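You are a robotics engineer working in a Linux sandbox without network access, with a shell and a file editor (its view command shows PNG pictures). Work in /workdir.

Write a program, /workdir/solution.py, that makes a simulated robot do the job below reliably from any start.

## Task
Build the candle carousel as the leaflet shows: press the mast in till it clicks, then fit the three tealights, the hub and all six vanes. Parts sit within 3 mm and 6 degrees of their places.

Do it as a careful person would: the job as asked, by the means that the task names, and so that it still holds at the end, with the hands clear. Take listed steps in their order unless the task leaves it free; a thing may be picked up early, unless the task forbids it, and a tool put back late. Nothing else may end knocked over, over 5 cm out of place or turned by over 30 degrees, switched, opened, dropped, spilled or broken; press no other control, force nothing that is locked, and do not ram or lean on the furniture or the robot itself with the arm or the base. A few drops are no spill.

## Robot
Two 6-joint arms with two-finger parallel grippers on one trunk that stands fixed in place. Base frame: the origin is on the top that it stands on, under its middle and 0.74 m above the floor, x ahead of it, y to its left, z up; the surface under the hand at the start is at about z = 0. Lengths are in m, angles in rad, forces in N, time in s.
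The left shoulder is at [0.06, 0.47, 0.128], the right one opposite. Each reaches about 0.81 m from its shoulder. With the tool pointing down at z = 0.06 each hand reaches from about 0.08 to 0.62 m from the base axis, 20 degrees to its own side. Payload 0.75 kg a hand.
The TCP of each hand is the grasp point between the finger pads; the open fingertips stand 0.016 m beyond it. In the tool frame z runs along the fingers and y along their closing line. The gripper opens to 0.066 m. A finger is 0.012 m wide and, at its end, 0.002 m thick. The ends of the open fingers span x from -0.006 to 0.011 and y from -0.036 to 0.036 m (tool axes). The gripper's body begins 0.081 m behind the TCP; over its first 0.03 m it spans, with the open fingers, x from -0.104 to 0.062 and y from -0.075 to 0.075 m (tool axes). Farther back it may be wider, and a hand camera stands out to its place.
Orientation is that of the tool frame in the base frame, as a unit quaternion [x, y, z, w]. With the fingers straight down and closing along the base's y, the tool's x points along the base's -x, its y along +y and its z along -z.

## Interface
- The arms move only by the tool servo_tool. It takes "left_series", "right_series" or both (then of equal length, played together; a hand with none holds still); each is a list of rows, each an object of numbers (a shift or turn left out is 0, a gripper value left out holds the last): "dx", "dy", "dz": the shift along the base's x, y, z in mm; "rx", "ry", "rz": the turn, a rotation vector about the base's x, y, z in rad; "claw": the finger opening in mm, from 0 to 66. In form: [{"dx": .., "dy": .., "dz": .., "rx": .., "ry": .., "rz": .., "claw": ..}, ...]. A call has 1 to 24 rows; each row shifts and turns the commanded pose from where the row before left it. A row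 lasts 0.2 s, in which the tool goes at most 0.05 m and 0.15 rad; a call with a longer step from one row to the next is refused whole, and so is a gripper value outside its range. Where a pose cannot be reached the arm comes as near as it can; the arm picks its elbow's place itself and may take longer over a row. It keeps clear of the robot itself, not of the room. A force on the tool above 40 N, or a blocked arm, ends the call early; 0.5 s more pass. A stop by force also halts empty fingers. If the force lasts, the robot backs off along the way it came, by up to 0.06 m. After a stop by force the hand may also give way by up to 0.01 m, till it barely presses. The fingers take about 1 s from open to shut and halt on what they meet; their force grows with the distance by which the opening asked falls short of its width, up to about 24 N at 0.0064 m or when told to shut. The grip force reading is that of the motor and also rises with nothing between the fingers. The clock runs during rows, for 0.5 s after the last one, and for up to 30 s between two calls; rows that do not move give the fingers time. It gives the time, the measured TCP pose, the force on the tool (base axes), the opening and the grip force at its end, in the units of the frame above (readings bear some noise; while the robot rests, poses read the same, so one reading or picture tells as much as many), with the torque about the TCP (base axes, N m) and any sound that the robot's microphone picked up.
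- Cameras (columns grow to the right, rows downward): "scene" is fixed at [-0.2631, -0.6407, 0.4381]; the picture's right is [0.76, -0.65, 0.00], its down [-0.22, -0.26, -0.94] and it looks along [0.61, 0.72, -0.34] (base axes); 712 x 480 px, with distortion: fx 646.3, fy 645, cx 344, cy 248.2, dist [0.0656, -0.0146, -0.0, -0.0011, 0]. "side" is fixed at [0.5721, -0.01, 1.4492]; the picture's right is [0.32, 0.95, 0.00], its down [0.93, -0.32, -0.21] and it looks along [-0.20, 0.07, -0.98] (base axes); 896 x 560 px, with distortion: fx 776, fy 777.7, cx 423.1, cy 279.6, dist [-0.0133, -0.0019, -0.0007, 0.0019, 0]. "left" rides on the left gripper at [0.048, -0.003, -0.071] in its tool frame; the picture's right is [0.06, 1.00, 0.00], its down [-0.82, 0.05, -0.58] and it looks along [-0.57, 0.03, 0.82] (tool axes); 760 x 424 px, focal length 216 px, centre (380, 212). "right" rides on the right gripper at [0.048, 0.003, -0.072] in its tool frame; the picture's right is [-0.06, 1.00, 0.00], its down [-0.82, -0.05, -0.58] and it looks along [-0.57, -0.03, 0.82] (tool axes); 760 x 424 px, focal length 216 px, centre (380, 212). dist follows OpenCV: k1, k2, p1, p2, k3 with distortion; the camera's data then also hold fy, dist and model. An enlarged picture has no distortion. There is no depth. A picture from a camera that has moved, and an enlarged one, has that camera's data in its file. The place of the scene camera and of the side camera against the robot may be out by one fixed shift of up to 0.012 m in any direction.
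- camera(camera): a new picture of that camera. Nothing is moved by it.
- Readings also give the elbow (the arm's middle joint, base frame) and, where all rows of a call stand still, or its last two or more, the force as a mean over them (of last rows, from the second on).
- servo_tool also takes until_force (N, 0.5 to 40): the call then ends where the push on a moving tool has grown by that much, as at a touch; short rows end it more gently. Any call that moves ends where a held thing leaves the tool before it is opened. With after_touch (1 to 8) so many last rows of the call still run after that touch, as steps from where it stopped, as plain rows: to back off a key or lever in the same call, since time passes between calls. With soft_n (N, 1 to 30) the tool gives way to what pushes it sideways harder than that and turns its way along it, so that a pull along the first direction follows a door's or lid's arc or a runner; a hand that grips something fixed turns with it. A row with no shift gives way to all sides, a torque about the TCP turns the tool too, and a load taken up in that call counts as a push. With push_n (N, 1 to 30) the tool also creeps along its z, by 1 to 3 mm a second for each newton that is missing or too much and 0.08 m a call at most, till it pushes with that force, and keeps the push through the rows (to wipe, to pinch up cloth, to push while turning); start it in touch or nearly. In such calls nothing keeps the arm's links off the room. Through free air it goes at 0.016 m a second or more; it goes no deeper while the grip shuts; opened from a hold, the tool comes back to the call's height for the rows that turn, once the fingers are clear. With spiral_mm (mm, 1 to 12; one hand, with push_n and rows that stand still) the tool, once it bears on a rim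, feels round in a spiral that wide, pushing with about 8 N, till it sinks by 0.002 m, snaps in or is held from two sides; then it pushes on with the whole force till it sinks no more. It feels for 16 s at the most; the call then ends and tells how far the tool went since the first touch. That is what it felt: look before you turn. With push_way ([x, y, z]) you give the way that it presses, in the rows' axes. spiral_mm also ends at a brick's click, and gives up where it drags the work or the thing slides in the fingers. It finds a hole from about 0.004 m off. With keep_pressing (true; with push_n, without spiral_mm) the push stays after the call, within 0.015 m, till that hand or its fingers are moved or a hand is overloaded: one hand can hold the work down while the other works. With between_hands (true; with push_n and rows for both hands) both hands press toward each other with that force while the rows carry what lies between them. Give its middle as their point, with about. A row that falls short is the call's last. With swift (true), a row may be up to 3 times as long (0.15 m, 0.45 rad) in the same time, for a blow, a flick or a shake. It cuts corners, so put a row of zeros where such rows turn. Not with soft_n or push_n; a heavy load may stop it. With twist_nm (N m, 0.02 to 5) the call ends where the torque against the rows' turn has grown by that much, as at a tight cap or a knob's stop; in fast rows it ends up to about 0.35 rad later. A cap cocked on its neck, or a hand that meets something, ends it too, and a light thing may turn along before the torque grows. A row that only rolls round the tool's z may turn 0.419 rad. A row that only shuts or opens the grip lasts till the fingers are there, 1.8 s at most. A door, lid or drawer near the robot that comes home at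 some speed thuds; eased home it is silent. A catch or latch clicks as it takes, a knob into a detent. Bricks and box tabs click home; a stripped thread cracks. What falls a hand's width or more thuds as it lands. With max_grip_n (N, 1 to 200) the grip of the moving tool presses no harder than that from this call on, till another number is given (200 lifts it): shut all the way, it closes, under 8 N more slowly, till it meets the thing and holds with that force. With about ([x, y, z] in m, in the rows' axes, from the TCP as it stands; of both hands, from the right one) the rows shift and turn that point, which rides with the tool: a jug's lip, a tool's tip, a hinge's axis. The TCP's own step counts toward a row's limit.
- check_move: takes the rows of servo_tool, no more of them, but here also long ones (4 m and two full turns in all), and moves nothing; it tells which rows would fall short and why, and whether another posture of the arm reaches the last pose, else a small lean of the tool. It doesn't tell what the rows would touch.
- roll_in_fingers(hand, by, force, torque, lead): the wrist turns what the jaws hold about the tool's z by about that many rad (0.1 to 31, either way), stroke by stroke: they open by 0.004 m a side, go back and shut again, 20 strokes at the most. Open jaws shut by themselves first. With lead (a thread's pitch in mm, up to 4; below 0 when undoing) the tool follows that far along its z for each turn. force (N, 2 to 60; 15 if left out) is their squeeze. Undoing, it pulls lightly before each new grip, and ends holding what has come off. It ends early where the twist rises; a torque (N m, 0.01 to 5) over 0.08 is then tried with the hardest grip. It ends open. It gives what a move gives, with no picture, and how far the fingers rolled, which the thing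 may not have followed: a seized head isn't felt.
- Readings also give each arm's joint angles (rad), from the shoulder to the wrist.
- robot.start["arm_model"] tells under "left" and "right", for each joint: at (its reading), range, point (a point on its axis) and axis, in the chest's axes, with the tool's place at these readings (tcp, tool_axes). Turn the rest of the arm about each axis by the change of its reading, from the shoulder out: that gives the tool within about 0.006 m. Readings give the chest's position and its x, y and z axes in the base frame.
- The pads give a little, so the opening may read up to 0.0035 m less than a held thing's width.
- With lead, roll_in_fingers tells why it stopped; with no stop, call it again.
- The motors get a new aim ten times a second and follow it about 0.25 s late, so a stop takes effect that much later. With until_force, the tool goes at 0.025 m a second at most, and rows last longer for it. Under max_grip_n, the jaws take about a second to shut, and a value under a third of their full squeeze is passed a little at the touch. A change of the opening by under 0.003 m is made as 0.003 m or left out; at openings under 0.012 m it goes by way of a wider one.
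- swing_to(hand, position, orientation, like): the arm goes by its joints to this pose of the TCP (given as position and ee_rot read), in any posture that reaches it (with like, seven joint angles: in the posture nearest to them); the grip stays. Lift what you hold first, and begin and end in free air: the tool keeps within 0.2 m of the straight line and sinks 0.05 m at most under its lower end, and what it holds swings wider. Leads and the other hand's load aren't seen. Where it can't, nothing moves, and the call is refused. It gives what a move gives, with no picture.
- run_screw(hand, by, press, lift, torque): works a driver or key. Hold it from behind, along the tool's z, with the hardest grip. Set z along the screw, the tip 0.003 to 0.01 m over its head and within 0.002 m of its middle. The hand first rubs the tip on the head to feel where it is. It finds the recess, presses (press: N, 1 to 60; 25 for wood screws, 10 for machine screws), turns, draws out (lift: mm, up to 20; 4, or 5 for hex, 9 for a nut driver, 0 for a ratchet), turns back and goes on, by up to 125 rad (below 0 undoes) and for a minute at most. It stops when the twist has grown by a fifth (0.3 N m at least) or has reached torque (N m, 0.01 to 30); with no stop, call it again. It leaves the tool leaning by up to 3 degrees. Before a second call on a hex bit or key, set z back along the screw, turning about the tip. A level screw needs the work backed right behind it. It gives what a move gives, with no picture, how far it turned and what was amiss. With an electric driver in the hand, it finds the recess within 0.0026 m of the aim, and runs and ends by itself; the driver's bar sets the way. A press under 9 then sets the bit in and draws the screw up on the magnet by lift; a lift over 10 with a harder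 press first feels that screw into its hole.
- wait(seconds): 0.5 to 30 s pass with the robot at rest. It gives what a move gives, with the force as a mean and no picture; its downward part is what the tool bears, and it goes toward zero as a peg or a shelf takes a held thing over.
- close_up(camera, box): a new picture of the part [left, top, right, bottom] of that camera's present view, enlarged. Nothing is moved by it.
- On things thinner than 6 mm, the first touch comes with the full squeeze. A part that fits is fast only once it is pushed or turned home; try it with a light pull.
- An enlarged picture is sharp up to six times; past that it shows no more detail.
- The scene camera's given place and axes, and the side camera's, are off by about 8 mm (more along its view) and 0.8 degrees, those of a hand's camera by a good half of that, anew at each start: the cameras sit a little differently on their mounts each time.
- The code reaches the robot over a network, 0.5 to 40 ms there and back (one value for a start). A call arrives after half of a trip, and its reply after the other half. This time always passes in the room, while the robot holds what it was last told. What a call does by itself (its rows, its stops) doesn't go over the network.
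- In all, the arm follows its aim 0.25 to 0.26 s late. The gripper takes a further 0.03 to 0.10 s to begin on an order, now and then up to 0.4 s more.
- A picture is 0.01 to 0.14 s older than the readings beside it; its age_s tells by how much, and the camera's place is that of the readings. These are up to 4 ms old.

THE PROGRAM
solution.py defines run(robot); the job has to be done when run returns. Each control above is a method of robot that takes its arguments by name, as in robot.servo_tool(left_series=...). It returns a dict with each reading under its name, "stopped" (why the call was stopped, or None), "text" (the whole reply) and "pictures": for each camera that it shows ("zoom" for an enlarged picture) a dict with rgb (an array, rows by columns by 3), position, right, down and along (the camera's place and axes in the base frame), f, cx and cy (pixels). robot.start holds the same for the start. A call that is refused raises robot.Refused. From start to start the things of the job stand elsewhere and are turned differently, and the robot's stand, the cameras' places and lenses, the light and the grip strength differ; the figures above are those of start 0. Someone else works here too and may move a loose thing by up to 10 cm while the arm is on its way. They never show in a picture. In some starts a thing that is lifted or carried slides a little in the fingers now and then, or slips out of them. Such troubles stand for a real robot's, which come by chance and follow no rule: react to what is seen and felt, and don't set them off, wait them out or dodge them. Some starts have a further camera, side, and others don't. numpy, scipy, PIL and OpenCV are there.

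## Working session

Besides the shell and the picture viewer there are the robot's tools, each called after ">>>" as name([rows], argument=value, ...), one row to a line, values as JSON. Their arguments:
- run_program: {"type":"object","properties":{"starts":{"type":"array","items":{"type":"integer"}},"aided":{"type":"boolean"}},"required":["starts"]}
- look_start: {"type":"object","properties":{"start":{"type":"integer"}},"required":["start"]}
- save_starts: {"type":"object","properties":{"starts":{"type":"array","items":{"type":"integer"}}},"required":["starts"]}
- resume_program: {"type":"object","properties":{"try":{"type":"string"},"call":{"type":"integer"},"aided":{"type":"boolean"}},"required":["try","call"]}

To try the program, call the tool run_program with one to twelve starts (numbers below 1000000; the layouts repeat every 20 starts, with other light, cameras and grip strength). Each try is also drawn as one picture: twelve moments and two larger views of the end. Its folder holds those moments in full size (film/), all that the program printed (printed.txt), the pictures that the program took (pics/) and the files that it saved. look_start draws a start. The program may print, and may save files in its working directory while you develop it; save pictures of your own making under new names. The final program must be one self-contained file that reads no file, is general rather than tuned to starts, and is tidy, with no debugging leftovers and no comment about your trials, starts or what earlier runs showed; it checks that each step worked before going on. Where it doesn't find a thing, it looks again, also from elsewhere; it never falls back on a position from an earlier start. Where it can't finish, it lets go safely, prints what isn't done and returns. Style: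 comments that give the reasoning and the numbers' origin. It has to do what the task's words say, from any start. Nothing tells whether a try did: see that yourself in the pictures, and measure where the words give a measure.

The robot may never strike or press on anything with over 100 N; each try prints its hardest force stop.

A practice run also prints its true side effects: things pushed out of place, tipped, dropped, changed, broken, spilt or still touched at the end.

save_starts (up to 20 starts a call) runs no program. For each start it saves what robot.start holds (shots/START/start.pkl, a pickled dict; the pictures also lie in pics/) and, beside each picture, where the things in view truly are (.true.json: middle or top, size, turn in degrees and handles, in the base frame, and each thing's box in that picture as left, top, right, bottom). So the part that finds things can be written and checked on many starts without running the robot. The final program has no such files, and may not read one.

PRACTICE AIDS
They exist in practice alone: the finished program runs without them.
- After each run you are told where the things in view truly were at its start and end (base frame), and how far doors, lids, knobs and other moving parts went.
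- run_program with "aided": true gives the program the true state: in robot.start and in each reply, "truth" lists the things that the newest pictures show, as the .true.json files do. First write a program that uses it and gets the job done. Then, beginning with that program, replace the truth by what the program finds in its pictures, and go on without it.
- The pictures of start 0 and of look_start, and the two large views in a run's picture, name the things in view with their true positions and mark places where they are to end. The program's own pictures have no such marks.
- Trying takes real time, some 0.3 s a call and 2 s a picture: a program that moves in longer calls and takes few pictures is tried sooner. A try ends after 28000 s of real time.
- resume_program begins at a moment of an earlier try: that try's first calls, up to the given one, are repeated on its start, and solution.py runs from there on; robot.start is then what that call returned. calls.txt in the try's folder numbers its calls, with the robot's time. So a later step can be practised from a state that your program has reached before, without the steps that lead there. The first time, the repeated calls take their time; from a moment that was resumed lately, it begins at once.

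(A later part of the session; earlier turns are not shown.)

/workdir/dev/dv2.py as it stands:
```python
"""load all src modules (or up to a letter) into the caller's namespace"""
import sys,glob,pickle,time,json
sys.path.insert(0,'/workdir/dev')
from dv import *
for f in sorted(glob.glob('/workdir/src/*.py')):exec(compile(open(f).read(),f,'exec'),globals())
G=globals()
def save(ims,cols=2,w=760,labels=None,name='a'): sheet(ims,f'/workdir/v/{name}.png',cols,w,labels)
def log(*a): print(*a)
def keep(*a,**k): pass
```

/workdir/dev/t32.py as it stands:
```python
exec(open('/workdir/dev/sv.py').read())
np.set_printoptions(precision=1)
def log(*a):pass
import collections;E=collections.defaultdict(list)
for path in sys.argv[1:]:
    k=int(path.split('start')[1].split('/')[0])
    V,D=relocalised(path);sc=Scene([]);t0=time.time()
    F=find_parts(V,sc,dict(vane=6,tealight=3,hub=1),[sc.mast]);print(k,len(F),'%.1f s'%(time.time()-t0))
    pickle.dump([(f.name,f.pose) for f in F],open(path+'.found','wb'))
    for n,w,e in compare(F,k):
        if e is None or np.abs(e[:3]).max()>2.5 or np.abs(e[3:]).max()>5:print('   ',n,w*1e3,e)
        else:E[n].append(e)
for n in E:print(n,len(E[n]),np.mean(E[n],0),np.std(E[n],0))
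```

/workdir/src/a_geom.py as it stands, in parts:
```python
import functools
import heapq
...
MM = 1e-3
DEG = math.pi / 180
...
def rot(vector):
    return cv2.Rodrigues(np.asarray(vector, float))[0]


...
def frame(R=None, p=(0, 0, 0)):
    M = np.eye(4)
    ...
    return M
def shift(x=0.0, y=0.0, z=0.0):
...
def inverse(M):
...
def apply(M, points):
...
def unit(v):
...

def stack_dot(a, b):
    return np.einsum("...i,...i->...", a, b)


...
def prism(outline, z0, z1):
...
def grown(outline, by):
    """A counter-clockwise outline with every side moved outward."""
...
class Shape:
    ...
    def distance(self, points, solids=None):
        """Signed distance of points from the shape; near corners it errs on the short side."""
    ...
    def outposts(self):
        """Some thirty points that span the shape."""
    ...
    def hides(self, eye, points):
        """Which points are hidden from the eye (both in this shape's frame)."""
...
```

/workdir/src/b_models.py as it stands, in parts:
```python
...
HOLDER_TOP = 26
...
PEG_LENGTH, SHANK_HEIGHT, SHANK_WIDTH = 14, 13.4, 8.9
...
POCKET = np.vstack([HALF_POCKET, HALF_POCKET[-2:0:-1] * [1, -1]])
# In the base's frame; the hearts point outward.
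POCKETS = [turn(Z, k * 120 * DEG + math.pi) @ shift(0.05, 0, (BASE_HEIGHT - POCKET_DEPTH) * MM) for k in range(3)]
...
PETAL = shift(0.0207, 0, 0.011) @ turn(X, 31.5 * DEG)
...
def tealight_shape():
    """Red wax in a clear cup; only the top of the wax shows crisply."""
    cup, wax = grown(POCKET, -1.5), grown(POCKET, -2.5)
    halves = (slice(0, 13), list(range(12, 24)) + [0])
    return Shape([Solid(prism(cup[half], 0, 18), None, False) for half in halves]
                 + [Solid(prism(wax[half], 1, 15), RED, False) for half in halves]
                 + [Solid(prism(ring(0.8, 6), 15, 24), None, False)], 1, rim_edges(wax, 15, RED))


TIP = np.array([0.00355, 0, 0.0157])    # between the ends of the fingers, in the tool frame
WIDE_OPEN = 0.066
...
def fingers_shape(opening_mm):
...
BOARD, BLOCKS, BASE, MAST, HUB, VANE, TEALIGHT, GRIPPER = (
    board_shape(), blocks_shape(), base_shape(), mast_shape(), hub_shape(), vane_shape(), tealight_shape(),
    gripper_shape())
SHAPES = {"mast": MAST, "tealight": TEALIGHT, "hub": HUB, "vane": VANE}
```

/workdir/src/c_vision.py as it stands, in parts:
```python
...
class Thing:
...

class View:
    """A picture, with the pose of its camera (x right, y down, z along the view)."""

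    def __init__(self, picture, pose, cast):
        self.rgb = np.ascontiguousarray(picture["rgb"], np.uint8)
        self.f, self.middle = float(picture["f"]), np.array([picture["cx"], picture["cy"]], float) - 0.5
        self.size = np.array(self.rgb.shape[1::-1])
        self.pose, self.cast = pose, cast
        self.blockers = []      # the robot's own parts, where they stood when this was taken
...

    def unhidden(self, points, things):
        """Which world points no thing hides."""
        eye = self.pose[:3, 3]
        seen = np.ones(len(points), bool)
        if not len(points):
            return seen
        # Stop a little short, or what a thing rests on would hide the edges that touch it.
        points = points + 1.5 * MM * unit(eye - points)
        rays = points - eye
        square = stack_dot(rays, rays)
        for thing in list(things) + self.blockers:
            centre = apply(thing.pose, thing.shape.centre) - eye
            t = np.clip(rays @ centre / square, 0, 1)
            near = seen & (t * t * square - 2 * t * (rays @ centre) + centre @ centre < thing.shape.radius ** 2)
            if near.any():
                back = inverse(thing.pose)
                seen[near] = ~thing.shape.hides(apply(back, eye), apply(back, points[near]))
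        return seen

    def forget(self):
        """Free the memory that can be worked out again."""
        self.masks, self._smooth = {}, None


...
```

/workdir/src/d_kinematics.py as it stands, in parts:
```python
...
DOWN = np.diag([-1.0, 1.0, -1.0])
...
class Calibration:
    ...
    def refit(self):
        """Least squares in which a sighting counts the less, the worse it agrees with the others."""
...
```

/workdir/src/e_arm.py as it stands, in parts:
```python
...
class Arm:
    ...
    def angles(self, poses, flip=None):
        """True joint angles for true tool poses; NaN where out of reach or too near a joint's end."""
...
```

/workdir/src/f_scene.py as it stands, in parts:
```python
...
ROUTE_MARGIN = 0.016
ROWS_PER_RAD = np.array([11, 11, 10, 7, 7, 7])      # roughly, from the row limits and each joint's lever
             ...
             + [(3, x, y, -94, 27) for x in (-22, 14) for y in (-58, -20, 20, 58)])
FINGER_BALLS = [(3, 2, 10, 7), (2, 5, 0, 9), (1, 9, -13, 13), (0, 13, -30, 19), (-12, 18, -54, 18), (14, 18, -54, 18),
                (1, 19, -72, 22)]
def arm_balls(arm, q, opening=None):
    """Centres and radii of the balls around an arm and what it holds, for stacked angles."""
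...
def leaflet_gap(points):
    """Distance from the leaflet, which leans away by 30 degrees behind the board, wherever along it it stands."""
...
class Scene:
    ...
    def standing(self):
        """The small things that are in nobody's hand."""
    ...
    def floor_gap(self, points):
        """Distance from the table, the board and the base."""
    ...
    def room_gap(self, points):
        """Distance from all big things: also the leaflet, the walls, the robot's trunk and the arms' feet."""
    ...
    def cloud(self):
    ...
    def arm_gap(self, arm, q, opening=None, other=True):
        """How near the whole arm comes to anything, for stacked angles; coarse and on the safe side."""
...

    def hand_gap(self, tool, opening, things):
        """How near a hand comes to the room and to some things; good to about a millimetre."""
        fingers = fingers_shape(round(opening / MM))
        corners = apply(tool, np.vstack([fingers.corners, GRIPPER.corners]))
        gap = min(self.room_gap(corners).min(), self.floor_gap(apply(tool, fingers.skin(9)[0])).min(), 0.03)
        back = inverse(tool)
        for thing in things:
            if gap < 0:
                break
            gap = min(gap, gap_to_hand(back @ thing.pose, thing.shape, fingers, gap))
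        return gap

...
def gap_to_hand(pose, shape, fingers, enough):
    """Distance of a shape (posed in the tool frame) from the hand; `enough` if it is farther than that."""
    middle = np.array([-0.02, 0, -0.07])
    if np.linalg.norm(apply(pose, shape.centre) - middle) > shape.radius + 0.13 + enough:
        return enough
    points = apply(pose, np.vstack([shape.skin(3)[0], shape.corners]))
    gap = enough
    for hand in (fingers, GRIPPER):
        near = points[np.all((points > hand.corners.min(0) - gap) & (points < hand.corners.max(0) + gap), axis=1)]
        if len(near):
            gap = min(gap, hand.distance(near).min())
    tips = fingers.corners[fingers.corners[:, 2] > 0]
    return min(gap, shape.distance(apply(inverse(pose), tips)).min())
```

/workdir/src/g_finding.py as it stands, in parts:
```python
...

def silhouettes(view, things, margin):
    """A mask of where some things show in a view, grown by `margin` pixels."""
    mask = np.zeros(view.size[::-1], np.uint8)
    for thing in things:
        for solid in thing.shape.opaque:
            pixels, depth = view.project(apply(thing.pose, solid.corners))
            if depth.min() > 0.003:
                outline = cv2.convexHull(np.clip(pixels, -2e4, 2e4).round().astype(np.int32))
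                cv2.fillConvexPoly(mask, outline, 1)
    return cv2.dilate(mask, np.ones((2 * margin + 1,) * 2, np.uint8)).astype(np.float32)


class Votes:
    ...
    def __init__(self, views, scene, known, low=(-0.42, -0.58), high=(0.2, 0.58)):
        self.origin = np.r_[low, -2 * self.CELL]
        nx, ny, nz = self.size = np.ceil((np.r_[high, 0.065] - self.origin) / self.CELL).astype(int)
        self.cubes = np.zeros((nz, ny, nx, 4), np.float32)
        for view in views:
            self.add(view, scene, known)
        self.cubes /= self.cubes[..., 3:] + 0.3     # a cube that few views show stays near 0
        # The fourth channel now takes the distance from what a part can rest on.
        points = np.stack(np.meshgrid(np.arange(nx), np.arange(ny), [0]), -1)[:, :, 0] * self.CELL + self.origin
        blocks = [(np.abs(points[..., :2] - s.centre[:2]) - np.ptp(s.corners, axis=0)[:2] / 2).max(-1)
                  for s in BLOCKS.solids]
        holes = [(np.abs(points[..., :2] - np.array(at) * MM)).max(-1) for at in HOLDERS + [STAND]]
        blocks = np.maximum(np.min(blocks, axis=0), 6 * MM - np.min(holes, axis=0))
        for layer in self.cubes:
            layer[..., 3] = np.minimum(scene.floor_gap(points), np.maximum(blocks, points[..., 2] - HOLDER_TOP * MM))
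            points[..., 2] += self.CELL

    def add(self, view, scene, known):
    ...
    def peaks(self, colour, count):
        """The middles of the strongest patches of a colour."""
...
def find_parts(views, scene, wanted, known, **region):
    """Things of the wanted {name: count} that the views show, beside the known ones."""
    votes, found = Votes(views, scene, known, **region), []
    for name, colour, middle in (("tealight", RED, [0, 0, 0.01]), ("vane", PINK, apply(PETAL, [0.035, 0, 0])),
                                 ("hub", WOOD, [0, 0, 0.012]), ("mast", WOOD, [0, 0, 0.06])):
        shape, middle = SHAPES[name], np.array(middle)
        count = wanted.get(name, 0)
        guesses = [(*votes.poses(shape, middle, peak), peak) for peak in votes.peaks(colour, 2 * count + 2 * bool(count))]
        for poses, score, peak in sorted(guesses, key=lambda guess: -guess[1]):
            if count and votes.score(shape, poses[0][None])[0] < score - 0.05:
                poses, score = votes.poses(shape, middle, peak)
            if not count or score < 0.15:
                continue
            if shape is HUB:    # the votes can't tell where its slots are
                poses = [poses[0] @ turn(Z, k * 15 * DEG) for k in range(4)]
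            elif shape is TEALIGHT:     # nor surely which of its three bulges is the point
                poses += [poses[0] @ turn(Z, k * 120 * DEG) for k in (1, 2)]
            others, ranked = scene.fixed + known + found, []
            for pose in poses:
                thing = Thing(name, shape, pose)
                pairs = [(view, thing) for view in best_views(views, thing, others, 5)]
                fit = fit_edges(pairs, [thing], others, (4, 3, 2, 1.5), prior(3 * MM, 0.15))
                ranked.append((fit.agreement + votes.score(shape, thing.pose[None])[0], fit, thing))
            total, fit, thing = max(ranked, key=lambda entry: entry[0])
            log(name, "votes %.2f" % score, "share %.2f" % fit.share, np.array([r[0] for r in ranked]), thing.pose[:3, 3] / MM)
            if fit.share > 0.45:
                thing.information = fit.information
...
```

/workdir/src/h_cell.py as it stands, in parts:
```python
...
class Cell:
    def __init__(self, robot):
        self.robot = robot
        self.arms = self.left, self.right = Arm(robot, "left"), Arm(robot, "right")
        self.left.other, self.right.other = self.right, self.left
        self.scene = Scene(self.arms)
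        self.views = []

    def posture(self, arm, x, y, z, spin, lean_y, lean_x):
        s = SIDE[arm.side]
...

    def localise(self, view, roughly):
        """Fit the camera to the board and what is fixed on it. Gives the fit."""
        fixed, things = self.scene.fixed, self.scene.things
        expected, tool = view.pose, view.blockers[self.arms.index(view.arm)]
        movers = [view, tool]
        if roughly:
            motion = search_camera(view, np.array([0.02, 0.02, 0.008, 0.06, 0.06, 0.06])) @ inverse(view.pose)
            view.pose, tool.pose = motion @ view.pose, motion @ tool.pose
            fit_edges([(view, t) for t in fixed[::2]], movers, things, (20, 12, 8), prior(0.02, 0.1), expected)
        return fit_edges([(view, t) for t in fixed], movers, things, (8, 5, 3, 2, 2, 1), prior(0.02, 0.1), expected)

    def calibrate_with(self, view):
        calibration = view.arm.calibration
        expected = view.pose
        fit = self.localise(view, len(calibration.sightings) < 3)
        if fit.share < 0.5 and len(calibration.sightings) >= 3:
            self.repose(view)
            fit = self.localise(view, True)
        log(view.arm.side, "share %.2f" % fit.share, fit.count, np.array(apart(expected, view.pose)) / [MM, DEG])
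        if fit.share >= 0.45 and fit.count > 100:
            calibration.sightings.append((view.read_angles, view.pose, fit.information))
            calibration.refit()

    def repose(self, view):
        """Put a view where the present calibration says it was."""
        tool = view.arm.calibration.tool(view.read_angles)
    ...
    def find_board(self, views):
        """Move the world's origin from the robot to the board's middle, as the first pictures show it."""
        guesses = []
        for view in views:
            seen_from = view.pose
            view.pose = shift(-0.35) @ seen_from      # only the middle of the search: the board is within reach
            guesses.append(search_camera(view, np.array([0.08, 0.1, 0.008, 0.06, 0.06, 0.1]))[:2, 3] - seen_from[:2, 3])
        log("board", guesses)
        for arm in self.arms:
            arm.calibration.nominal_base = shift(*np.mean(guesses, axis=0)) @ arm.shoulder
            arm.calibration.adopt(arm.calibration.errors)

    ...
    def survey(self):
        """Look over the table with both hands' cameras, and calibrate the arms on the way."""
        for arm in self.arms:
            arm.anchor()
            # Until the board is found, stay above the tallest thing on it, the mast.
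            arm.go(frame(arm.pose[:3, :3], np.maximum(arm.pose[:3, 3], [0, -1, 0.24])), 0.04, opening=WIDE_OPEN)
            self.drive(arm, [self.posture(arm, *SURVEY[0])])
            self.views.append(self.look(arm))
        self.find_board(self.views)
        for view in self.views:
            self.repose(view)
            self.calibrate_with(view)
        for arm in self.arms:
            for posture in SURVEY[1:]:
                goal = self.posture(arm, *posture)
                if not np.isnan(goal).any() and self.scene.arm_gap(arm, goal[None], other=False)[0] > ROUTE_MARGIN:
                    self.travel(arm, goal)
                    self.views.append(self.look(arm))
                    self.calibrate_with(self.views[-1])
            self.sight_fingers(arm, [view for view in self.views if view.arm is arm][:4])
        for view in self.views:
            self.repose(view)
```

```bash
cd /workdir; python3 - <<'E'
import re
s=open('src/g_finding.py').read()
old=s[s.index("        guesses = [(*votes.poses"):s.index("            if shape is HUB:")]
new='''        guesses = [(*votes.poses(shape, middle, peak), peak) for peak in votes.peaks(colour, 2 * count + 2 * bool(count))]
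        for _ in range(3 * len(guesses)):
            if not count or not guesses:
                break
            poses, score, peak = guesses.pop(np.argmax([guess[1] for guess in guesses]))
            if score < LEAST_VOTE[name]:
                break
            # A part found meanwhile may have taken this guess's votes.
            if votes.score(shape, poses[0][None])[0] < score - 0.05:
                guesses.append((*votes.poses(shape, middle, peak), peak))
                continue
'''
s=s.replace(old,new)
s=s.replace('''def silhouettes(''','''LEAST_VOTE = {"vane": 0.3, "hub": 0.25, "mast": 0.2, "tealight": 0.2}


def silhouettes(''',1)
s=s.replace('''            layer[..., 3] = np.minimum(scene.floor_gap(points), np.maximum(blocks, points[..., 2] - HOLDER_TOP * MM))
''','''            layer[..., 3] = np.minimum(scene.floor_gap(points), np.maximum(blocks, points[..., 2] - HOLDER_TOP * MM))
            layer[leaflet_gap(points) < -0.01, :3] = 0      # the parts printed on it are none
''')
open('src/g_finding.py','w').write(s)
E
timeout 400 python3 dev/t32.py runs/014_start*/survey.pkl
```

```text
21 10 6.8 s
    tealight [-71. 118.  21.] [  1.2   0.7   0.7 -95.1  10.8]
    tealight [-135.   71.   21.] [   7.2   -1.6    7.4 -106.8   82.6]
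    tealight [-131.  -18.   21.] [ -1.1   0.3   2.  -91.4   7.5]
25 10 6.5 s
    tealight [-126.  293.   21.] [ -0.1  -1.1  -0.3 -94.4   0.8]
    tealight [-181.  203.   15.] [  0.1  -0.3  -0.6 -88.    0.7]
    tealight [-68. 364.  21.] [  0.5   0.5  -0.  -95.6   1.3]
    vane [-219. -219.   11.] [ 3.4 -0.8 -3.5 -1.4 -7.5]
30 10 6.6 s
    tealight [-113.  367.   21.] [ -0.2   0.5   0.4 -90.1   3.1]
    tealight [-211.  -45.   12.] [ -0.1   0.5  -0.5 -90.9   0.9]
    tealight [-170.  306.   18.] [  0.2   0.3   0.7 -93.4   0.7]
34 10 6.1 s
    tealight [-90. 390.  21.] [ -0.6   0.8   1.8 -91.9   7.5]
    tealight [-159.    0.   21.] [  0.    1.1  -0.  -90.7   1.9]
    tealight [-164.  240.   20.] [  0.4   0.3   0.3 -94.2   1.3]
35 10 6.4 s
    tealight [-136.  260.   21.] [  0.7  -0.6  -0.8 -90.    3.3]
    tealight [-140.   22.   21.] [  1.2  -0.5   1.7 -90.5   9.1]
    tealight [-68. 140.  21.] [  0.9   0.4   2.5 -89.8  10.9]
36 10 7.0 s
    tealight [-153.  -57.   21.] [ -0.6   0.2   1.4 -83.9 108.6]
    tealight [-120.  373.   21.] [  0.7   1.2   4.3 -87.5  19.7]
    tealight [-66. 151.  21.] [  1.9  -0.7   0.7 -93.4   9.4]
37 10 6.1 s
    tealight [-75. 285.  21.] [ -0.6  -0.3   0.5 -88.7   1.9]
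    tealight [-59. 380.  21.] [  0.9  -1.1   1.7 -88.3   5.1]
    tealight [-170.  263.   18.] [ -0.    0.9  -0.1 -89.2   1.2]
38 10 6.7 s
    tealight [-132.  -22.   21.] [ -1.   -0.1   1.6 -90.9   4.8]
    tealight [-94. 166.  21.] [  0.5   0.4   0.3 -90.3   0.9]
    tealight [-152.  272.   21.] [ -0.4   0.4   0.3 -89.6   4.6]
hub 8 [ 0.2  0.2  1.2 -0.1  0.4] [0.2 0.2 0.2 0.3 0.2]
vane 47 [-0.  -0.1 -0.2 -0.1 -0.3] [0.4 0.6 0.5 0.4 1.1]
```

```bash
cd /workdir; cat dev/pm.py | head -110; cat dev/wd.py; head -5 runs/014_start21/calls.txt; tail -3 runs/014_start21/calls.txt | cut -c1-200; cat runs/014_start21/log.txt | tail -22
```

```text
from dv import *
G=globals();load(G,'a')
TEAL,PINK,WOOD,BRASS,RED,WHITE,BLACK,GREY=range(1,9)
load(G,'c')
from scipy.spatial import cKDTree
def rounded(x0,x1,y0,y1,r):
    a=np.linspace(0,math.pi/2,4);arc=r*np.c_[np.cos(a),np.sin(a)]
    return np.vstack([turned(arc,k*math.pi/2)+c for k,c in enumerate([(x1-r,y1-r),(x0+r,y1-r),(x0+r,y0+r),(x1-r,y0+r)])])
def face_edges(outline,z,col):
    o=at_height(outline,z)*MM;return [(o[i-1],o[i],Z,unit(-Z+1e-2*np.cross(unit(o[i]-o[i-1]),Z)),False,col,None) for i in range(len(o))]
def capped(o,z0,z1,c): return np.vstack([prism(o,z0,z1-c),at_height(grown(o,-c),z1)])
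P=dict(bw=7,b0=-37,b1=11,br=3,bc=.7,bz=27,bx0=-90,bx1=-15,bx2=60,by0=-135,by1=-260,hx=2.8,hy=3.8,hc=1.,sw=15,sr=4,sz=25,sc=.8,
 baseR=82,basec=.3,holeR=5.3,holec=1.5,pc=1.2,
 v0=-5,v1=33,vw=3.5,vh=16,vc=.4,pgx=3.5,pgy=2.5,pgl=15,pgc=1.,l0=24,lz=9,lp=5,lr=30,ll=62,lw=16,lk=.25,lk2=0,lt=1.,ly=0,
 hR=28,hh=14,hcf=.8,kR=7,kh=29,kR2=6,kh2=32,kR3=4,slr=21,slx=3.8,sly=2.8,slc=1.,
 mR=6,mtop=130,mc=1,nR=1.5,cR=11,cz0=12,cz1=14,cz2=18)
HALF=np.array([(20.3,0),(17.5,4),(13,9),(8.5,13.7),(3.5,18.3),(-1.5,21.5),(-7,22.8),(-12.5,22),(-17,18.7),(-19.6,14),(-19.4,9),(-17,4.3),(-14.3,0)])
for i in range(len(HALF)):P[f'pk{i}']=0.;P[f'te{i}']=0.
P.update(tez=16,teg=-1.5)
def heart(p,key,g=0):
    o=np.vstack([HALF,HALF[-2:0:-1]*[1,-1]]);n=grown(o,1)-o;d=np.array([p[f'{key}{i}'] for i in range(len(HALF))]);d=np.r_[d,d[-2:0:-1]]
    return o+n*(d+g)[:,None]
def mk_board(p):
    S=[Solid(box(-160,160,-400,400,0,9),TEAL,False)];E=face_edges(rectangle(-160,160,-400,400),9,TEAL)
    return Shape(S,5,E)
def mk_blocks(p):
    S=[];E=[]
    for x in(p['bx0'],p['bx1'],p['bx2']):
        for y in(p['by0'],p['by1']):
            S.append(Solid(capped(rounded(-p['bw'],p['bw'],p['b0'],p['b1'],p['br'])+[x,y],9,p['bz'],p['bc']),WOOD))
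            E+=hole_edges(rectangle(-p['hx'],p['hx'],-p['hy'],p['hy'])+[x,y],p['bz'],p['hc'],WOOD)
    w=p['sw'];S.append(Solid(capped(rounded(-w,w,-w,w,p['sr'])+[70,150],9,p['sz'],p['sc']),WOOD))
    return Shape(S,1.5,E)
def mk_base(p):
    E=hole_edges(ring(p['holeR'],20),20,p['holec'],WHITE)
    for k in range(3):E+=hole_edges(turned(heart(p,'pk')+[50,0],math.pi+k*2*math.pi/3),20,p['pc'],WHITE)
    return Shape([Solid(lathe([(p['baseR'],0),(p['baseR'],20)],48),WHITE)],2,E)
def mk_vane(p):
    t=np.arange(28)*2*math.pi/28
    o=np.c_[p['ll']/2*(1-np.cos(t)),p['lw']*np.sin(t)*(1-p['lk']*np.cos(t)+p['lk2']*np.cos(2*t))]
    M=shift(p['l0'],p['ly'],p['lz'])@turn(Y,-p['lp']*DEG)@turn(X,p['lr']*DEG)
    r=rectangle(-p['pgx'],p['pgx'],-p['pgy'],p['pgy'])
    return Shape([Solid(box(p['v0'],p['v1'],-p['vw'],p['vw'],0,p['vh']),WOOD),Solid(np.vstack([prism(r,-p['pgl']+p['pgc'],1),at_height(grown(r,-p['pgc']),-p['pgl'])]),WOOD),Solid(apply(M,prism(o,-p['lt'],p['lt'])),PINK)],1.)
def mk_hub(p):
    E=[]
    for k in range(6):E+=hole_edges(turned(rectangle(p['slr']-p['slx'],p['slr']+p['slx'],-p['sly'],p['sly']),k*math.pi/3),p['hh'],p['slc'],WOOD)
    return Shape([Solid(lathe([(p['hR'],0),(p['hR'],p['hh']-p['hcf']),(p['hR']-p['hcf'],p['hh'])],48),WOOD),Solid(lathe([(p['kR'],5),(p['kR'],p['kh']),(p['kR2'],p['kh2']),(p['kR3'],34)],24),WOOD)],1.,E)
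def mk_mast(p):
    return Shape([Solid(lathe([(p['mR'],14),(p['mR'],p['mtop']-p['mc']),(p['mR']-p['mc'],p['mtop'])],24),BRASS),Solid(lathe([(p['cR'],p['cz0']),(p['cR'],p['cz1']),(p['mR'],p['cz2'])],24),BRASS),Solid(lathe([(p['nR'],129),(p['nR'],147),(.3,150)],12),GREY)],1.5)
def bundle(p,keys,things,mk,groups,pairs,free_things,scene,reach,damp=.3,anchors=None):
    """groups: list of lists of views that move together"""
    ms=[m for m in(match_edges(v,t,[s for s in scene if s is not t],reach*MM) for v,t in pairs) if m]
    gi={id(v):i for i,g in enumerate(groups) for v in g};n=len(keys)+6*len(groups)+6*len(free_things)
    D={}
    for t in things:
        if t.name in D:continue
        D[t.name]={}
        for j,k in enumerate(keys):
            if k not in mk[t.name][1]:continue
            s=mk[t.name][0]({**p,k:p[k]+(.002 if k.startswith('lk') else .0005 if k in('sa','sb','si','so') else .03)});tr=cKDTree(np.c_[s.points,s.normal1*3e-3+s.normal2*3e-3])
            o=t.shape;dd,i=tr.query(np.c_[o.points,o.normal1*3e-3+o.normal2*3e-3]);d=s.points[i]-o.points;d-=s.along[i]*stack_dot(d,s.along[i])[:,None]
            d[np.linalg.norm(d,axis=1)>1.5e-4]=0
            D[t.name][j]=(cKDTree(o.points),d/(.002 if k.startswith('lk') else .0005 if k in('sa','sb','si','so') else .03))
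    rows=[];res=[];wt=[];sp=[]
    for m in ms:
        v,t=m['view'],m['thing'];r,Jt=edge_rows(m,t.pose[:3,3]);A=np.zeros((len(r),n))
        for j,(tr,d) in D.get(t.name,{}).items(): A[:,j]=stack_dot(Jt[:,:3],d[tr.query(m['local'])[1]]@t.pose[:3,:3].T)
        if id(v) in gi:o=len(keys)+6*gi[id(v)];A[:,o:o+6]=-edge_rows(m,v.pose[:3,3])[1]
        if t in free_things:o=len(keys)+6*len(groups)+6*free_things.index(t);A[:,o:o+6]=Jt
        rows.append(A);res.append(r);wt.append(m['weight']/(.35**2+(.05*MM*v.f/m['depth'])**2));sp.append(m['span'])
    A=np.vstack(rows);r=np.concatenate(res);w0=np.concatenate(wt);sp=np.concatenate(sp);x=np.zeros(n)
    lam=np.r_[[damp*(1000 if k.startswith('lk') or k in('sa','sb','si','so') else 10) for k in keys],([1e5]*3+[1e3]*3)*(len(groups)+len(free_things))]
    for nar in(1,.7,.5,.5):
        w=w0*np.clip(1-((r-A@x)/np.maximum(sp*nar,1.2))**2,0,1)**2
        H=A.T@(A*w[:,None])+np.diag(lam);g_=A.T@(w*r)
        for i,(M0,I) in enumerate(anchors or()):
            o=len(keys)+6*i;H[o:o+6,o:o+6]+=I;g_[o:o+6]+=I@difference(groups[i][0].pose,M0)
        x=np.linalg.solve(H,g_)
    for j,k in enumerate(keys):p[k]+=x[j]
    o=len(keys)
    for g in groups:
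        M=moved(g[0].pose,x[o:o+6]);o+=6
        for v in g:v.pose=M
    for t in free_things:t.pose=moved(t.pose,x[o:o+6]);o+=6
    cache={}
    for t in things:
        if t.name not in cache:cache[t.name]=mk[t.name][0](p)
        t.shape=cache[t.name]
    return np.sqrt(np.diag(np.linalg.inv(H)))[:len(keys)]*2.5
KB='bw b0 b1 br bc bz bx0 bx1 bx2 by0 by1 hx hy hc sw sr sz sc'.split()
KBASE='baseR holeR holec pc'.split()+[f'pk{i}' for i in range(len(HALF))]
KV='v0 v1 vw vh pgx pgy pgl pgc l0 lz lp lr ll lw lk lk2 lt ly'.split()
KH='hR hh hcf kR kh kR2 kh2 kR3 slr slx sly slc'.split()
KM='mR mtop mc nR cR cz0 cz1 cz2'.split()
MK={'blocks':(mk_blocks,KB),'base':(mk_base,KBASE),'vane':(mk_vane,KV),'hub':(mk_hub,KH),'mast':(mk_mast,KM)}
def world(bx,by):
    return [Thing('board',mk_board(P),shift(bx,by,0)),Thing('blocks',mk_blocks(P),shift(bx,by,0)),Thing('base',mk_base(P),shift(bx-.01,by,.009))]
def showp(keys,s): print(' '.join(f'{k}={P[k]:.2f}({e:.2f})' for k,e in zip(keys,s)))
import threading, os, sys, time, signal, faulthandler
class Timeout(BaseException): pass
def watchdog(sec):
    def h(*a): raise Timeout()
    try:
        signal.signal(signal.SIGALRM,h);signal.alarm(int(sec))
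    except Exception as e: print('no alarm',e)
    def kill():
        time.sleep(sec+60);sys.stdout.flush();os._exit(3)
    threading.Thread(target=kill,daemon=True).start()
1 0.8 s swing_to
2 1.7 s servo_tool
3 4.0 s servo_tool
4 4.0 s camera
5 4.7 s swing_to
34 52.5 s camera
35 55.5 s servo_tool
36 55.5 s camera
board [array([-0.39,  0.07]), array([-0.38,  0.07])]
left share 0.90 1006 [6.08 2.2 ]
right share 0.88 1036 [10.64  2.06]
left share 0.77 1021 [1.47 0.27]
left share 0.79 983 [1.38 0.17]
left share 0.79 1042 [5.43 0.89]
left share 0.76 581 [3.02 0.35]
left share 0.84 608 [3.38 0.35]
left share 0.80 643 [3.06 0.52]
left share 0.68 875 [0.69 0.26]
fingers 0.9909420289855072 [-0.46 -0.15  0.05 -3.32  1.08  1.49] [0.42 4.01]
right share 0.86 869 [3.32 0.15]
right share 0.89 974 [3.43 0.2 ]
right share 0.89 1061 [5.25 1.12]
right share 0.90 975 [0.97 0.31]
right share 0.88 918 [2.34 0.36]
right share 0.88 1075 [0.81 0.29]
right share 0.85 846 [0.54 0.26]
fingers 0.9927536231884058 [-0.9   0.98  0.94  5.57  1.05 12.14] [0.38 3.76]
[ -0.    -5.15   1.47   0.19 -19.69  19.19   8.95  -1.04  -0.87  -0.97   2.2   -0.     3.67   1.26  -1.88   2.32  -9.54   4.38] [0.53 1.82 2.82 3.15 0.34 2.18 1.15 0.77 0.13]
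[ -0.31  -0.16   5.03  24.83 -24.41   8.28   8.72  -2.73  -1.19   2.26  -3.64  -7.64   0.81   4.07   3.08  -1.39  -0.77   3.35] [0.43 0.63 2.08 2.85 0.45 4.55 0.47 0.87 0.56]
real 95.87561917304993 cpu 3.8076061030000004 clock 55.5 views 16
```

View /workdir/start0/pics/000_scene.png

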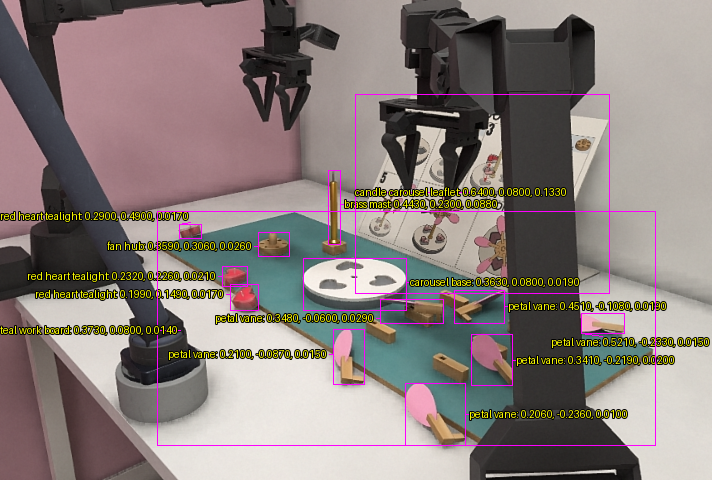

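```bash
cd /workdir; cat > src/i_grasps.py <<'E'
# --------------------------------------------------------------------------
# Ways to hold each part, and which of them an arm can use where
# --------------------------------------------------------------------------

HOVER = 0.045           # how far back from a grasp the hand stops to look
LIFT = 0.035            # takes a peg out of its hole and over the blocks beside it
SPARE_OPENINGS = (0.016, 0.010)     # beyond a part's width: ample, and for tight places
LEAST_GAP = 1.5 * MM    # about twice the error of a corrected move


class Grasp:
    """`hold` is the tool's pose in the part's frame; `seats` tells if the part may be put in its place so."""

    def __init__(self, hold, width, cost=0.0, seats=True):
        self.hold, self.width, self.cost, self.seats = hold, width, cost, seats


def pinches(centre, closing, approach, width, depth, leans, cost=0.0, seats=True):
    """Grasps on one pair of faces (mm), leaning about the closing line, with the camera on either side.

    The fingertips go `depth` beyond the centre.
    """
    for lean in leans:
        z = rot(closing * lean * DEG) @ approach
        for y in (closing, -closing):
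            R = np.c_[np.cross(y, z), y, z]
            hold = frame(R, (np.array(centre) + depth * z) * MM - R @ TIP)
            yield Grasp(hold, width * MM, cost + 0.5 * (lean / 45) ** 2, seats)


def heading(degrees):
    return rot(degrees * DEG * Z) @ X


def mast_grasps():
    for azimuth in range(0, 180, 20):
        yield from pinches((0, 0, 112), heading(azimuth), -Z, 12.5, 3, range(-90, 91, 15))


def hub_grasps():
    for azimuth in range(0, 180, 20):
        yield from pinches((0, 0, 24), heading(azimuth), -Z, 15, 3, range(-45, 46, 15))
        yield from pinches((0, 0, 5), heading(azimuth), Z, 56.2, 3, range(-60, 61, 30), 1, False)


def tealight_grasps():
    """Across the lobes, or from a straight flank to the lobe opposite."""
    for azimuth in (90, 45, 135):
        closing = heading(azimuth)
        extent = CUP @ closing[:2]
        lobe = CUP[np.argmax(np.abs(extent) - CUP[:, 0])]
        along = lobe - closing[:2] * (lobe @ closing[:2] - (extent.max() + extent.min()) / 2)
        yield from pinches((*along, CUP_HEIGHT - 3), closing, -Z, np.ptp(extent), 3, range(-50, 51, 10))


def vane_grasps():
    for x in (2, 7, 12):
        yield from pinches((x, 0, 8), Y, -Z, SHANK_WIDTH, 3, range(-60, 61, 15), 0.02 * x)
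    for x in (13, 27):
        yield from pinches((x, 0, 3), Y, Z, SHANK_WIDTH, 2, range(-45, 46, 15), 0.5, False)
    for side in (1, -1):
        yield from pinches((14, side * 1, SHANK_HEIGHT / 2), Z, -side * Y, SHANK_HEIGHT, 2, range(-45, 46, 15), 0.5, False)
        yield from pinches((0, side * 1, -8), X, -side * Y, 7, 2, range(-30, 31, 30), 1, False)
    for closing, width in ((X, 7), (Y, 5)):
        yield from pinches((0, 0, -9), closing, Z, width, 3, range(-60, 61, 20), 0.6, False)
    # On the petal, 9 mm in from its edge, which leaves all of the shank free for the other hand.
    R = PETAL[:3, :3]
    for x, y, inward in ((40, 8, -90), (40, -8, 90), (54, 5, -130), (54, -5, 130), (57, 0, 180)):
        centre = apply(PETAL, np.array([x, y, 0]) * MM) / MM
        yield from pinches(centre, R @ Z, R @ heading(inward), 1.7, 1, range(-30, 31, 15), 0.2, False)


@functools.cache
def grasps_of(name):
    """Those of a part's grasps in which the closing fingers meet nothing but the two faces."""
    grasps = {"mast": mast_grasps, "hub": hub_grasps, "tealight": tealight_grasps, "vane": vane_grasps}[name]()
    return [g for g in grasps
            if gap_to_hand(inverse(g.hold), SHAPES[name], fingers_shape(round(g.width / MM + 3)), 0.01) > 0.5 * MM]


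class Reach:
    """An arm at a part with a grasp: the tool's pose, the angles at the hover before it, and how far to open."""

    def __init__(self, arm, grasp, tool, hover, cost, seat=None):
        self.arm, self.grasp, self.tool, self.hover, self.cost, self.seat = arm, grasp, tool, hover, cost, seat
        self.opening = None


def awkwardness(q):
    """Grows toward a straight elbow or wrist, where the calibration and the control are at their worst."""
    return 0.08 / (q[..., 2] - 0.4) + 0.08 / (np.abs(q[..., 4]) - 0.15) + 0.04 * q[..., 3] ** 2


def reaches(arm, grasps, pose, up, seat=None):
    """The grasps of a part at a pose that are in an arm's reach, also `up` higher and drawn back."""
    if not grasps:
        return []
    tools = pose @ np.array([g.hold for g in grasps])
    q = arm.angles(np.array([tools, tools @ shift(z=-HOVER), shift(z=up) @ tools]), 1)
    cost = awkwardness(q[0]) + np.where(np.abs(q - q[0]).max((0, 2)) < 0.8, 0, np.nan)
    return [Reach(arm, g, tools[k], q[1 if seat is None else 2, k], cost[k] + g.cost / 2, seat)
            for k, g in enumerate(grasps) if np.isfinite(cost[k])]


def cheapest(options, check, count, tries=150):
    """Check options from the cheapest on, till `count` have passed; the check may add to their cost."""
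    passed = []
    for option in sorted(options, key=lambda o: o.cost)[:tries]:
        if len(passed) >= count and option.cost > passed[count - 1].cost:
            break
        if check(option):
            passed = sorted(passed + [option], key=lambda o: o.cost)
    return passed[:count]
E
python3 - <<'E'
s=open('/workdir/src/b_models.py').read()
s=s.replace('''# In the base's frame; the hearts''','''CUP, CUP_HEIGHT = grown(POCKET, -1.5), 18
# In the base's frame; the hearts''')
s=s.replace("cup, wax = grown(POCKET, -1.5), grown(POCKET, -2.5)","cup, wax = CUP, grown(CUP, -1)").replace("prism(cup[half], 0, 18)","prism(cup[half], 0, CUP_HEIGHT)")
open('/workdir/src/b_models.py','w').write(s)
E
cat > dev/t35.py <<'E'
exec(open('/workdir/dev/sv.py').read())
for n in SHAPES:
    t=time.time();g=grasps_of(n);print(n,len(g),len(list(globals()[n+'_grasps']())),time.time()-t, sorted(set(round(x.width*1e3,1) for x in g)))
for g in tealight_grasps():
    if g.cost==0:print(apply(g.hold,TIP)*1e3,g.hold[:3,1],g.width)
import collections
print(collections.Counter((round(g.width*1e3,1),g.seats) for g in grasps_of('vane')))
for g in grasps_of('vane'):
    if g.seats and g.hold[1,1]>0:print(apply(g.hold,TIP)*1e3,g.hold[:3,2])
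E
python3 dev/t35.py
```

```text
mast 234 234 0.13352560997009277 [12.5]
tealight 66 66 0.054799795150756836 [np.float64(38.7), np.float64(43.2)]
hub 216 216 0.1758716106414795 [15.0, 56.2]
vane 169 200 0.11834239959716797 [1.7, 5.0, 7.0, 8.9, 13.4]
[-16.191   0.     12.   ] [0. 1. 0.] 0.04315044038780717
[-16.191   0.     12.   ] [-0. -1. -0.] 0.04315044038780717
[-5.588 -1.327 12.   ] [0.707 0.707 0.   ] 0.03873795791093501
[-5.588 -1.327 12.   ] [-0.707 -0.707 -0.   ] 0.03873795791093501
[-5.588  1.327 12.   ] [-0.707  0.707  0.   ] 0.03873795791093501
[-5.588  1.327 12.   ] [ 0.707 -0.707 -0.   ] 0.03873795791093501
Counter({(1.7, False): 50, (8.9, True): 43, (7.0, False): 22, (8.9, False): 20, (13.4, False): 20, (5.0, False): 14})
[4.598 0.    6.5  ] [ 0.866  0.    -0.5  ]
[4.121 0.    5.879] [ 0.707  0.    -0.707]
[3.5   0.    5.402] [ 0.5    0.    -0.866]
[2.776 0.    5.102] [ 0.259  0.    -0.966]
[2. 0. 5.] [ 0.  0. -1.]
[1.224 0.    5.102] [-0.259  0.    -0.966]
[0.5   0.    5.402] [-0.5    0.    -0.866]
[9.598 0.    6.5  ] [ 0.866  0.    -0.5  ]
[9.121 0.    5.879] [ 0.707  0.    -0.707]
[8.5   0.    5.402] [ 0.5    0.    -0.866]
[7.776 0.    5.102] [ 0.259  0.    -0.966]
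[7. 0. 5.] [ 0.  0. -1.]
[6.224 0.    5.102] [-0.259  0.    -0.966]
[5.5   0.    5.402] [-0.5    0.    -0.866]
[14.598  0.     6.5  ] [ 0.866  0.    -0.5  ]
[14.121  0.     5.879] [ 0.707  0.    -0.707]
[13.5    0.     5.402] [ 0.5    0.    -0.866]
[12.776  0.     5.102] [ 0.259  0.    -0.966]
[12.  0.  5.] [ 0.  0. -1.]
[11.224  0.     5.102] [-0.259  0.    -0.966]
```

```bash
cd /workdir; python3 - <<'E'
s=open('/workdir/src/i_grasps.py').read()
s=s.replace("for azimuth in (90, 45, 135):","for azimuth in (90, 135, 225):").replace("lobe = CUP[np.argmax(np.abs(extent) - CUP[:, 0])]","lobe = CUP[np.argmax(extent)]")
s+='''

class Seat:
    """Where a part is to go: a pose on a support, entered from `depth` above."""

    def __init__(self, support, local, depth):
        self.support, self.local, self.depth = support, local, depth

    @property
    def pose(self):
        return self.support.pose @ self.local


class Planner:
    def __init__(self, scene):
        self.scene, self.arms = scene, scene.arms

    def has_room(self, reach, thing):
        """Whether the hand fits round the part and can come and go; chooses the opening."""
        arm, scene = reach.arm, self.scene
        pose = reach.tool @ inverse(reach.grasp.hold)
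        others = [t for t in scene.standing() if t is not thing]
        best = -1
        for spare in SPARE_OPENINGS:
            opening = min(max(reach.grasp.width + spare, 0.014), WIDE_OPEN)
            gap = 1
            for back in (0, 0.012, 0.028):
                if gap > 0:
                    gap = min(gap, scene.hand_gap(reach.tool @ shift(z=-back), opening,
                                                  others + [Thing(thing.name, thing.shape, pose)]))
            if gap > best + 1 * MM:
                best, reach.opening = gap, opening
            if gap > 2 * LEAST_GAP:
                break
        if best < LEAST_GAP or scene.hand_gap(shift(z=0.02) @ reach.tool, reach.grasp.width, others) < LEAST_GAP:
            return False
        reach.cost += LEAST_GAP / best
        return scene.link_gap(arm, np.array([arm.angles(reach.tool, 1), reach.hover])).min() > 0.01

    def picks(self, arm, thing, grasps, count):
        return cheapest(reaches(arm, grasps, thing.pose, LIFT), lambda reach: self.has_room(reach, thing), count)

    def placings(self, arm, thing, grasps, seats, count):
        options = [reach for seat in seats for reach in reaches(arm, grasps, seat.pose, seat.depth + 0.015, seat)]
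        return cheapest(options, lambda reach: self.has_room(reach, thing), count)

    def direct(self, thing, seats):
        """A pick and a placing with one grasp, if there is one."""
        best = None
        for arm in self.arms:
            for pick in self.picks(arm, thing, [g for g in grasps_of(thing.name) if g.seats], 30):
                if best and pick.cost > best[0]:
                    break
                for placing in self.placings(arm, thing, [pick.grasp], seats, 1):
                    if not best or pick.cost + placing.cost < best[0]:
                        best = pick.cost + placing.cost, pick
        return best and best[1]
'''
open('/workdir/src/i_grasps.py','w').write(s)
s=open('/workdir/src/f_scene.py').read()
s=s.replace('''    def hand_gap(self''','''    def link_gap(self, arm, q):
        """How near an arm comes to the room and the mast, leaving out its hand."""
        centres, radii = arm_balls(arm, q)
        centres, radii = centres[..., :LINK_BALLS, :], radii[:LINK_BALLS]
        return (np.minimum(self.room_gap(centres), self.cloud().query(centres)[0]) - radii).min(-1)

    def hand_gap(self''')
s=s.replace('''FINGER_BALLS = [''','''LINK_BALLS = 9     # the first nine are the arm without its hand
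FINGER_BALLS = [''')
s=s.replace('''        gap = min(self.room_gap(corners).min(), self''','''        gap = min(self.room_gap(corners).min(), self''')
s=s.replace('''    for hand in (fingers, GRIPPER):
        near = points[np.all((points > hand.corners.min(0) - gap) & (points < hand.corners.max(0) + gap), axis=1)]
        if len(near):
            gap = min(gap, hand.distance(near).min())''','''    for hand, doubt in ((fingers, 0), (GRIPPER, 4 * MM)):     # the gripper's body is known less well
        reach = gap + doubt
        near = points[np.all((points > hand.corners.min(0) - reach) & (points < hand.corners.max(0) + reach), axis=1)]
        if len(near):
            gap = min(gap, hand.distance(near).min() - doubt)''')
open('/workdir/src/f_scene.py','w').write(s)
s=open('/workdir/src/h_cell.py').read()
s=s.replace('''        for view in self.views:
            self.repose(view)
''','''''') if False else s
i=s.rindex("        for view in self.views:\n            self.repose(view)")
s=s[:i]
s=s.replace('''        if fit.share >= 0.45 and fit.count > 100:
            calibration.sightings.append((view.read_angles, view.pose, fit.information))
            calibration.refit()
''','''        if fit.share >= 0.45 and fit.count > 100:
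            calibration.sightings.append((view.read_angles, view.pose, fit.information))
            calibration.refit()
        else:
            self.repose(view)
''')
s=s.replace('''        for view in views:
            view.pose, view.blockers, view.kept = arm.calibration.mount, [], view.blockers
''','''        views = [copy.copy(view) for view in views]
        for view in views:
            view.pose, view.blockers = arm.calibration.mount, []
''').replace('''        for view in views:
            view.blockers = view.kept
''','')
s=s.replace('''        self.views = []

''','''
''').replace('''"""Look over the table with both hands' cameras, and calibrate the arms on the way."""
''','''"""Look over the table with both hands' cameras, and calibrate the arms on the way. Gives the views."""
        views = []
''').replace("self.views","views")
s+="        return views\n"
s=s.replace('''    def localise(self''','''    def viewpoint(self, arm, thing, back, lean=(0, 45), unlike=()):
        """Angles from which the hand's camera sees a thing well, from a direction unlike some others."""
        at = apply(thing.pose, thing.shape.centre)
        R = np.array([rot(tip * DEG * heading(azimuth)) @ DOWN @ rot(spin * DEG * Z)
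                      for tip in range(lean[0], lean[1] + 1, 15) for azimuth in range(0, 360, 30)
                      for spin in range(0, 360, 45)])
        tools = np.tile(np.eye(4), (len(R), 1, 1))
        tools[:, :3, :3], tools[:, :3, 3] = R, at - back * R[:, :, 2]
        q = arm.angles(tools, 1)
        usable = np.flatnonzero(~np.isnan(q).any(1))
        if not len(usable):
            return None
        usable = usable[self.scene.arm_gap(arm, q[usable], other=False) > ROUTE_MARGIN]
        q, eyes = q[usable], (tools[usable] @ arm.calibration.mount)[:, :3, 3]
        cost = awkwardness(q) + 0.03 * np.linalg.norm((q - arm.q) * ROWS_PER_RAD, axis=1)
        for eye in unlike:
            cost += 3 * (unit(eyes - at) @ unit(eye - at)).clip(0) ** 4
        points = apply(thing.pose, thing.shape.outposts())
        others = [t for t in self.scene.things if t is not thing]
        best = np.argsort(cost)[:25]
        for k in best:
            cost[k] += 4 * (1 - unhidden(eyes[k], points, others).mean())
        return q[best[np.argmin(cost[best])]] if len(best) else None

    def localise(self''')
open('/workdir/src/h_cell.py','w').write(s)
s=open('/workdir/src/a_geom.py').read()
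s=s.replace("import functools","import copy\nimport functools")
s=s.replace('''def stack_dot(''','''def heading(degrees):
    return rot(degrees * DEG * Z) @ X


def stack_dot(''')
open('/workdir/src/a_geom.py','w').write(s)
s=open('/workdir/src/i_grasps.py').read()
s=s.replace('''def heading(degrees):
    return rot(degrees * DEG * Z) @ X


''','')
open('/workdir/src/i_grasps.py','w').write(s)
s=open('/workdir/src/c_vision.py').read()
a=s.index("    def unhidden(self");b=s.index("    def forget(self")
s=s[:a]+'''    def unhidden(self, points, things):
        return unhidden(self.pose[:3, 3], points, list(things) + self.blockers)

'''+s[b:]
s=s.replace('''class View:''','''def unhidden(eye, points, things):
    """Which world points no thing hides from the eye."""
    seen = np.ones(len(points), bool)
    # Stop a little short, or what a thing rests on would hide the edges that touch it.
    points = points + 1.5 * MM * unit(eye - points)
    rays = points - eye
    square = stack_dot(rays, rays)
    for thing in things:
        centre = apply(thing.pose, thing.shape.centre) - eye
        t = np.clip(rays @ centre / square, 0, 1)
        near = seen & (t * t * square - 2 * t * (rays @ centre) + centre @ centre < thing.shape.radius ** 2)
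        if near.any():
            back = inverse(thing.pose)
            seen[near] = ~thing.shape.hides(apply(back, eye), apply(back, points[near]))
    return seen


class View:''')
open('/workdir/src/c_vision.py','w').write(s)
E
tail -30 src/h_cell.py
```

```text
        for view in views:
            view.pose, view.blockers = arm.calibration.mount, []
        fit = fit_edges([(view, fingers) for view in views], views, [], (4, 3, 2, 1, 0.5), prior(0.002, 0.02))
        log("fingers", fit.share, difference(arm.calibration.mount, views[0].pose) * 1e3, np.array(fit.doubt()) * 1e3)
        if fit.share > 0.4:
            arm.calibration.finger_sighting = views[0].pose, fit.information / len(views)
            arm.calibration.refit()

    def survey(self):
        """Look over the table with both hands' cameras, and calibrate the arms on the way. Gives the views."""
        views = []
        for arm in self.arms:
            arm.anchor()
            # Until the board is found, stay above the tallest thing on it, the mast.
            arm.go(frame(arm.pose[:3, :3], np.maximum(arm.pose[:3, 3], [0, -1, 0.24])), 0.04, opening=WIDE_OPEN)
            self.drive(arm, [self.posture(arm, *SURVEY[0])])
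            views.append(self.look(arm))
        self.find_board(views)
        for view in views:
            self.repose(view)
            self.calibrate_with(view)
        for arm in self.arms:
            for posture in SURVEY[1:]:
                goal = self.posture(arm, *posture)
                if not np.isnan(goal).any() and self.scene.arm_gap(arm, goal[None], other=False)[0] > ROUTE_MARGIN:
                    self.travel(arm, goal)
                    views.append(self.look(arm))
                    self.calibrate_with(views[-1])
            self.sight_fingers(arm, [view for view in views if view.arm is arm][:4])
        return views
```

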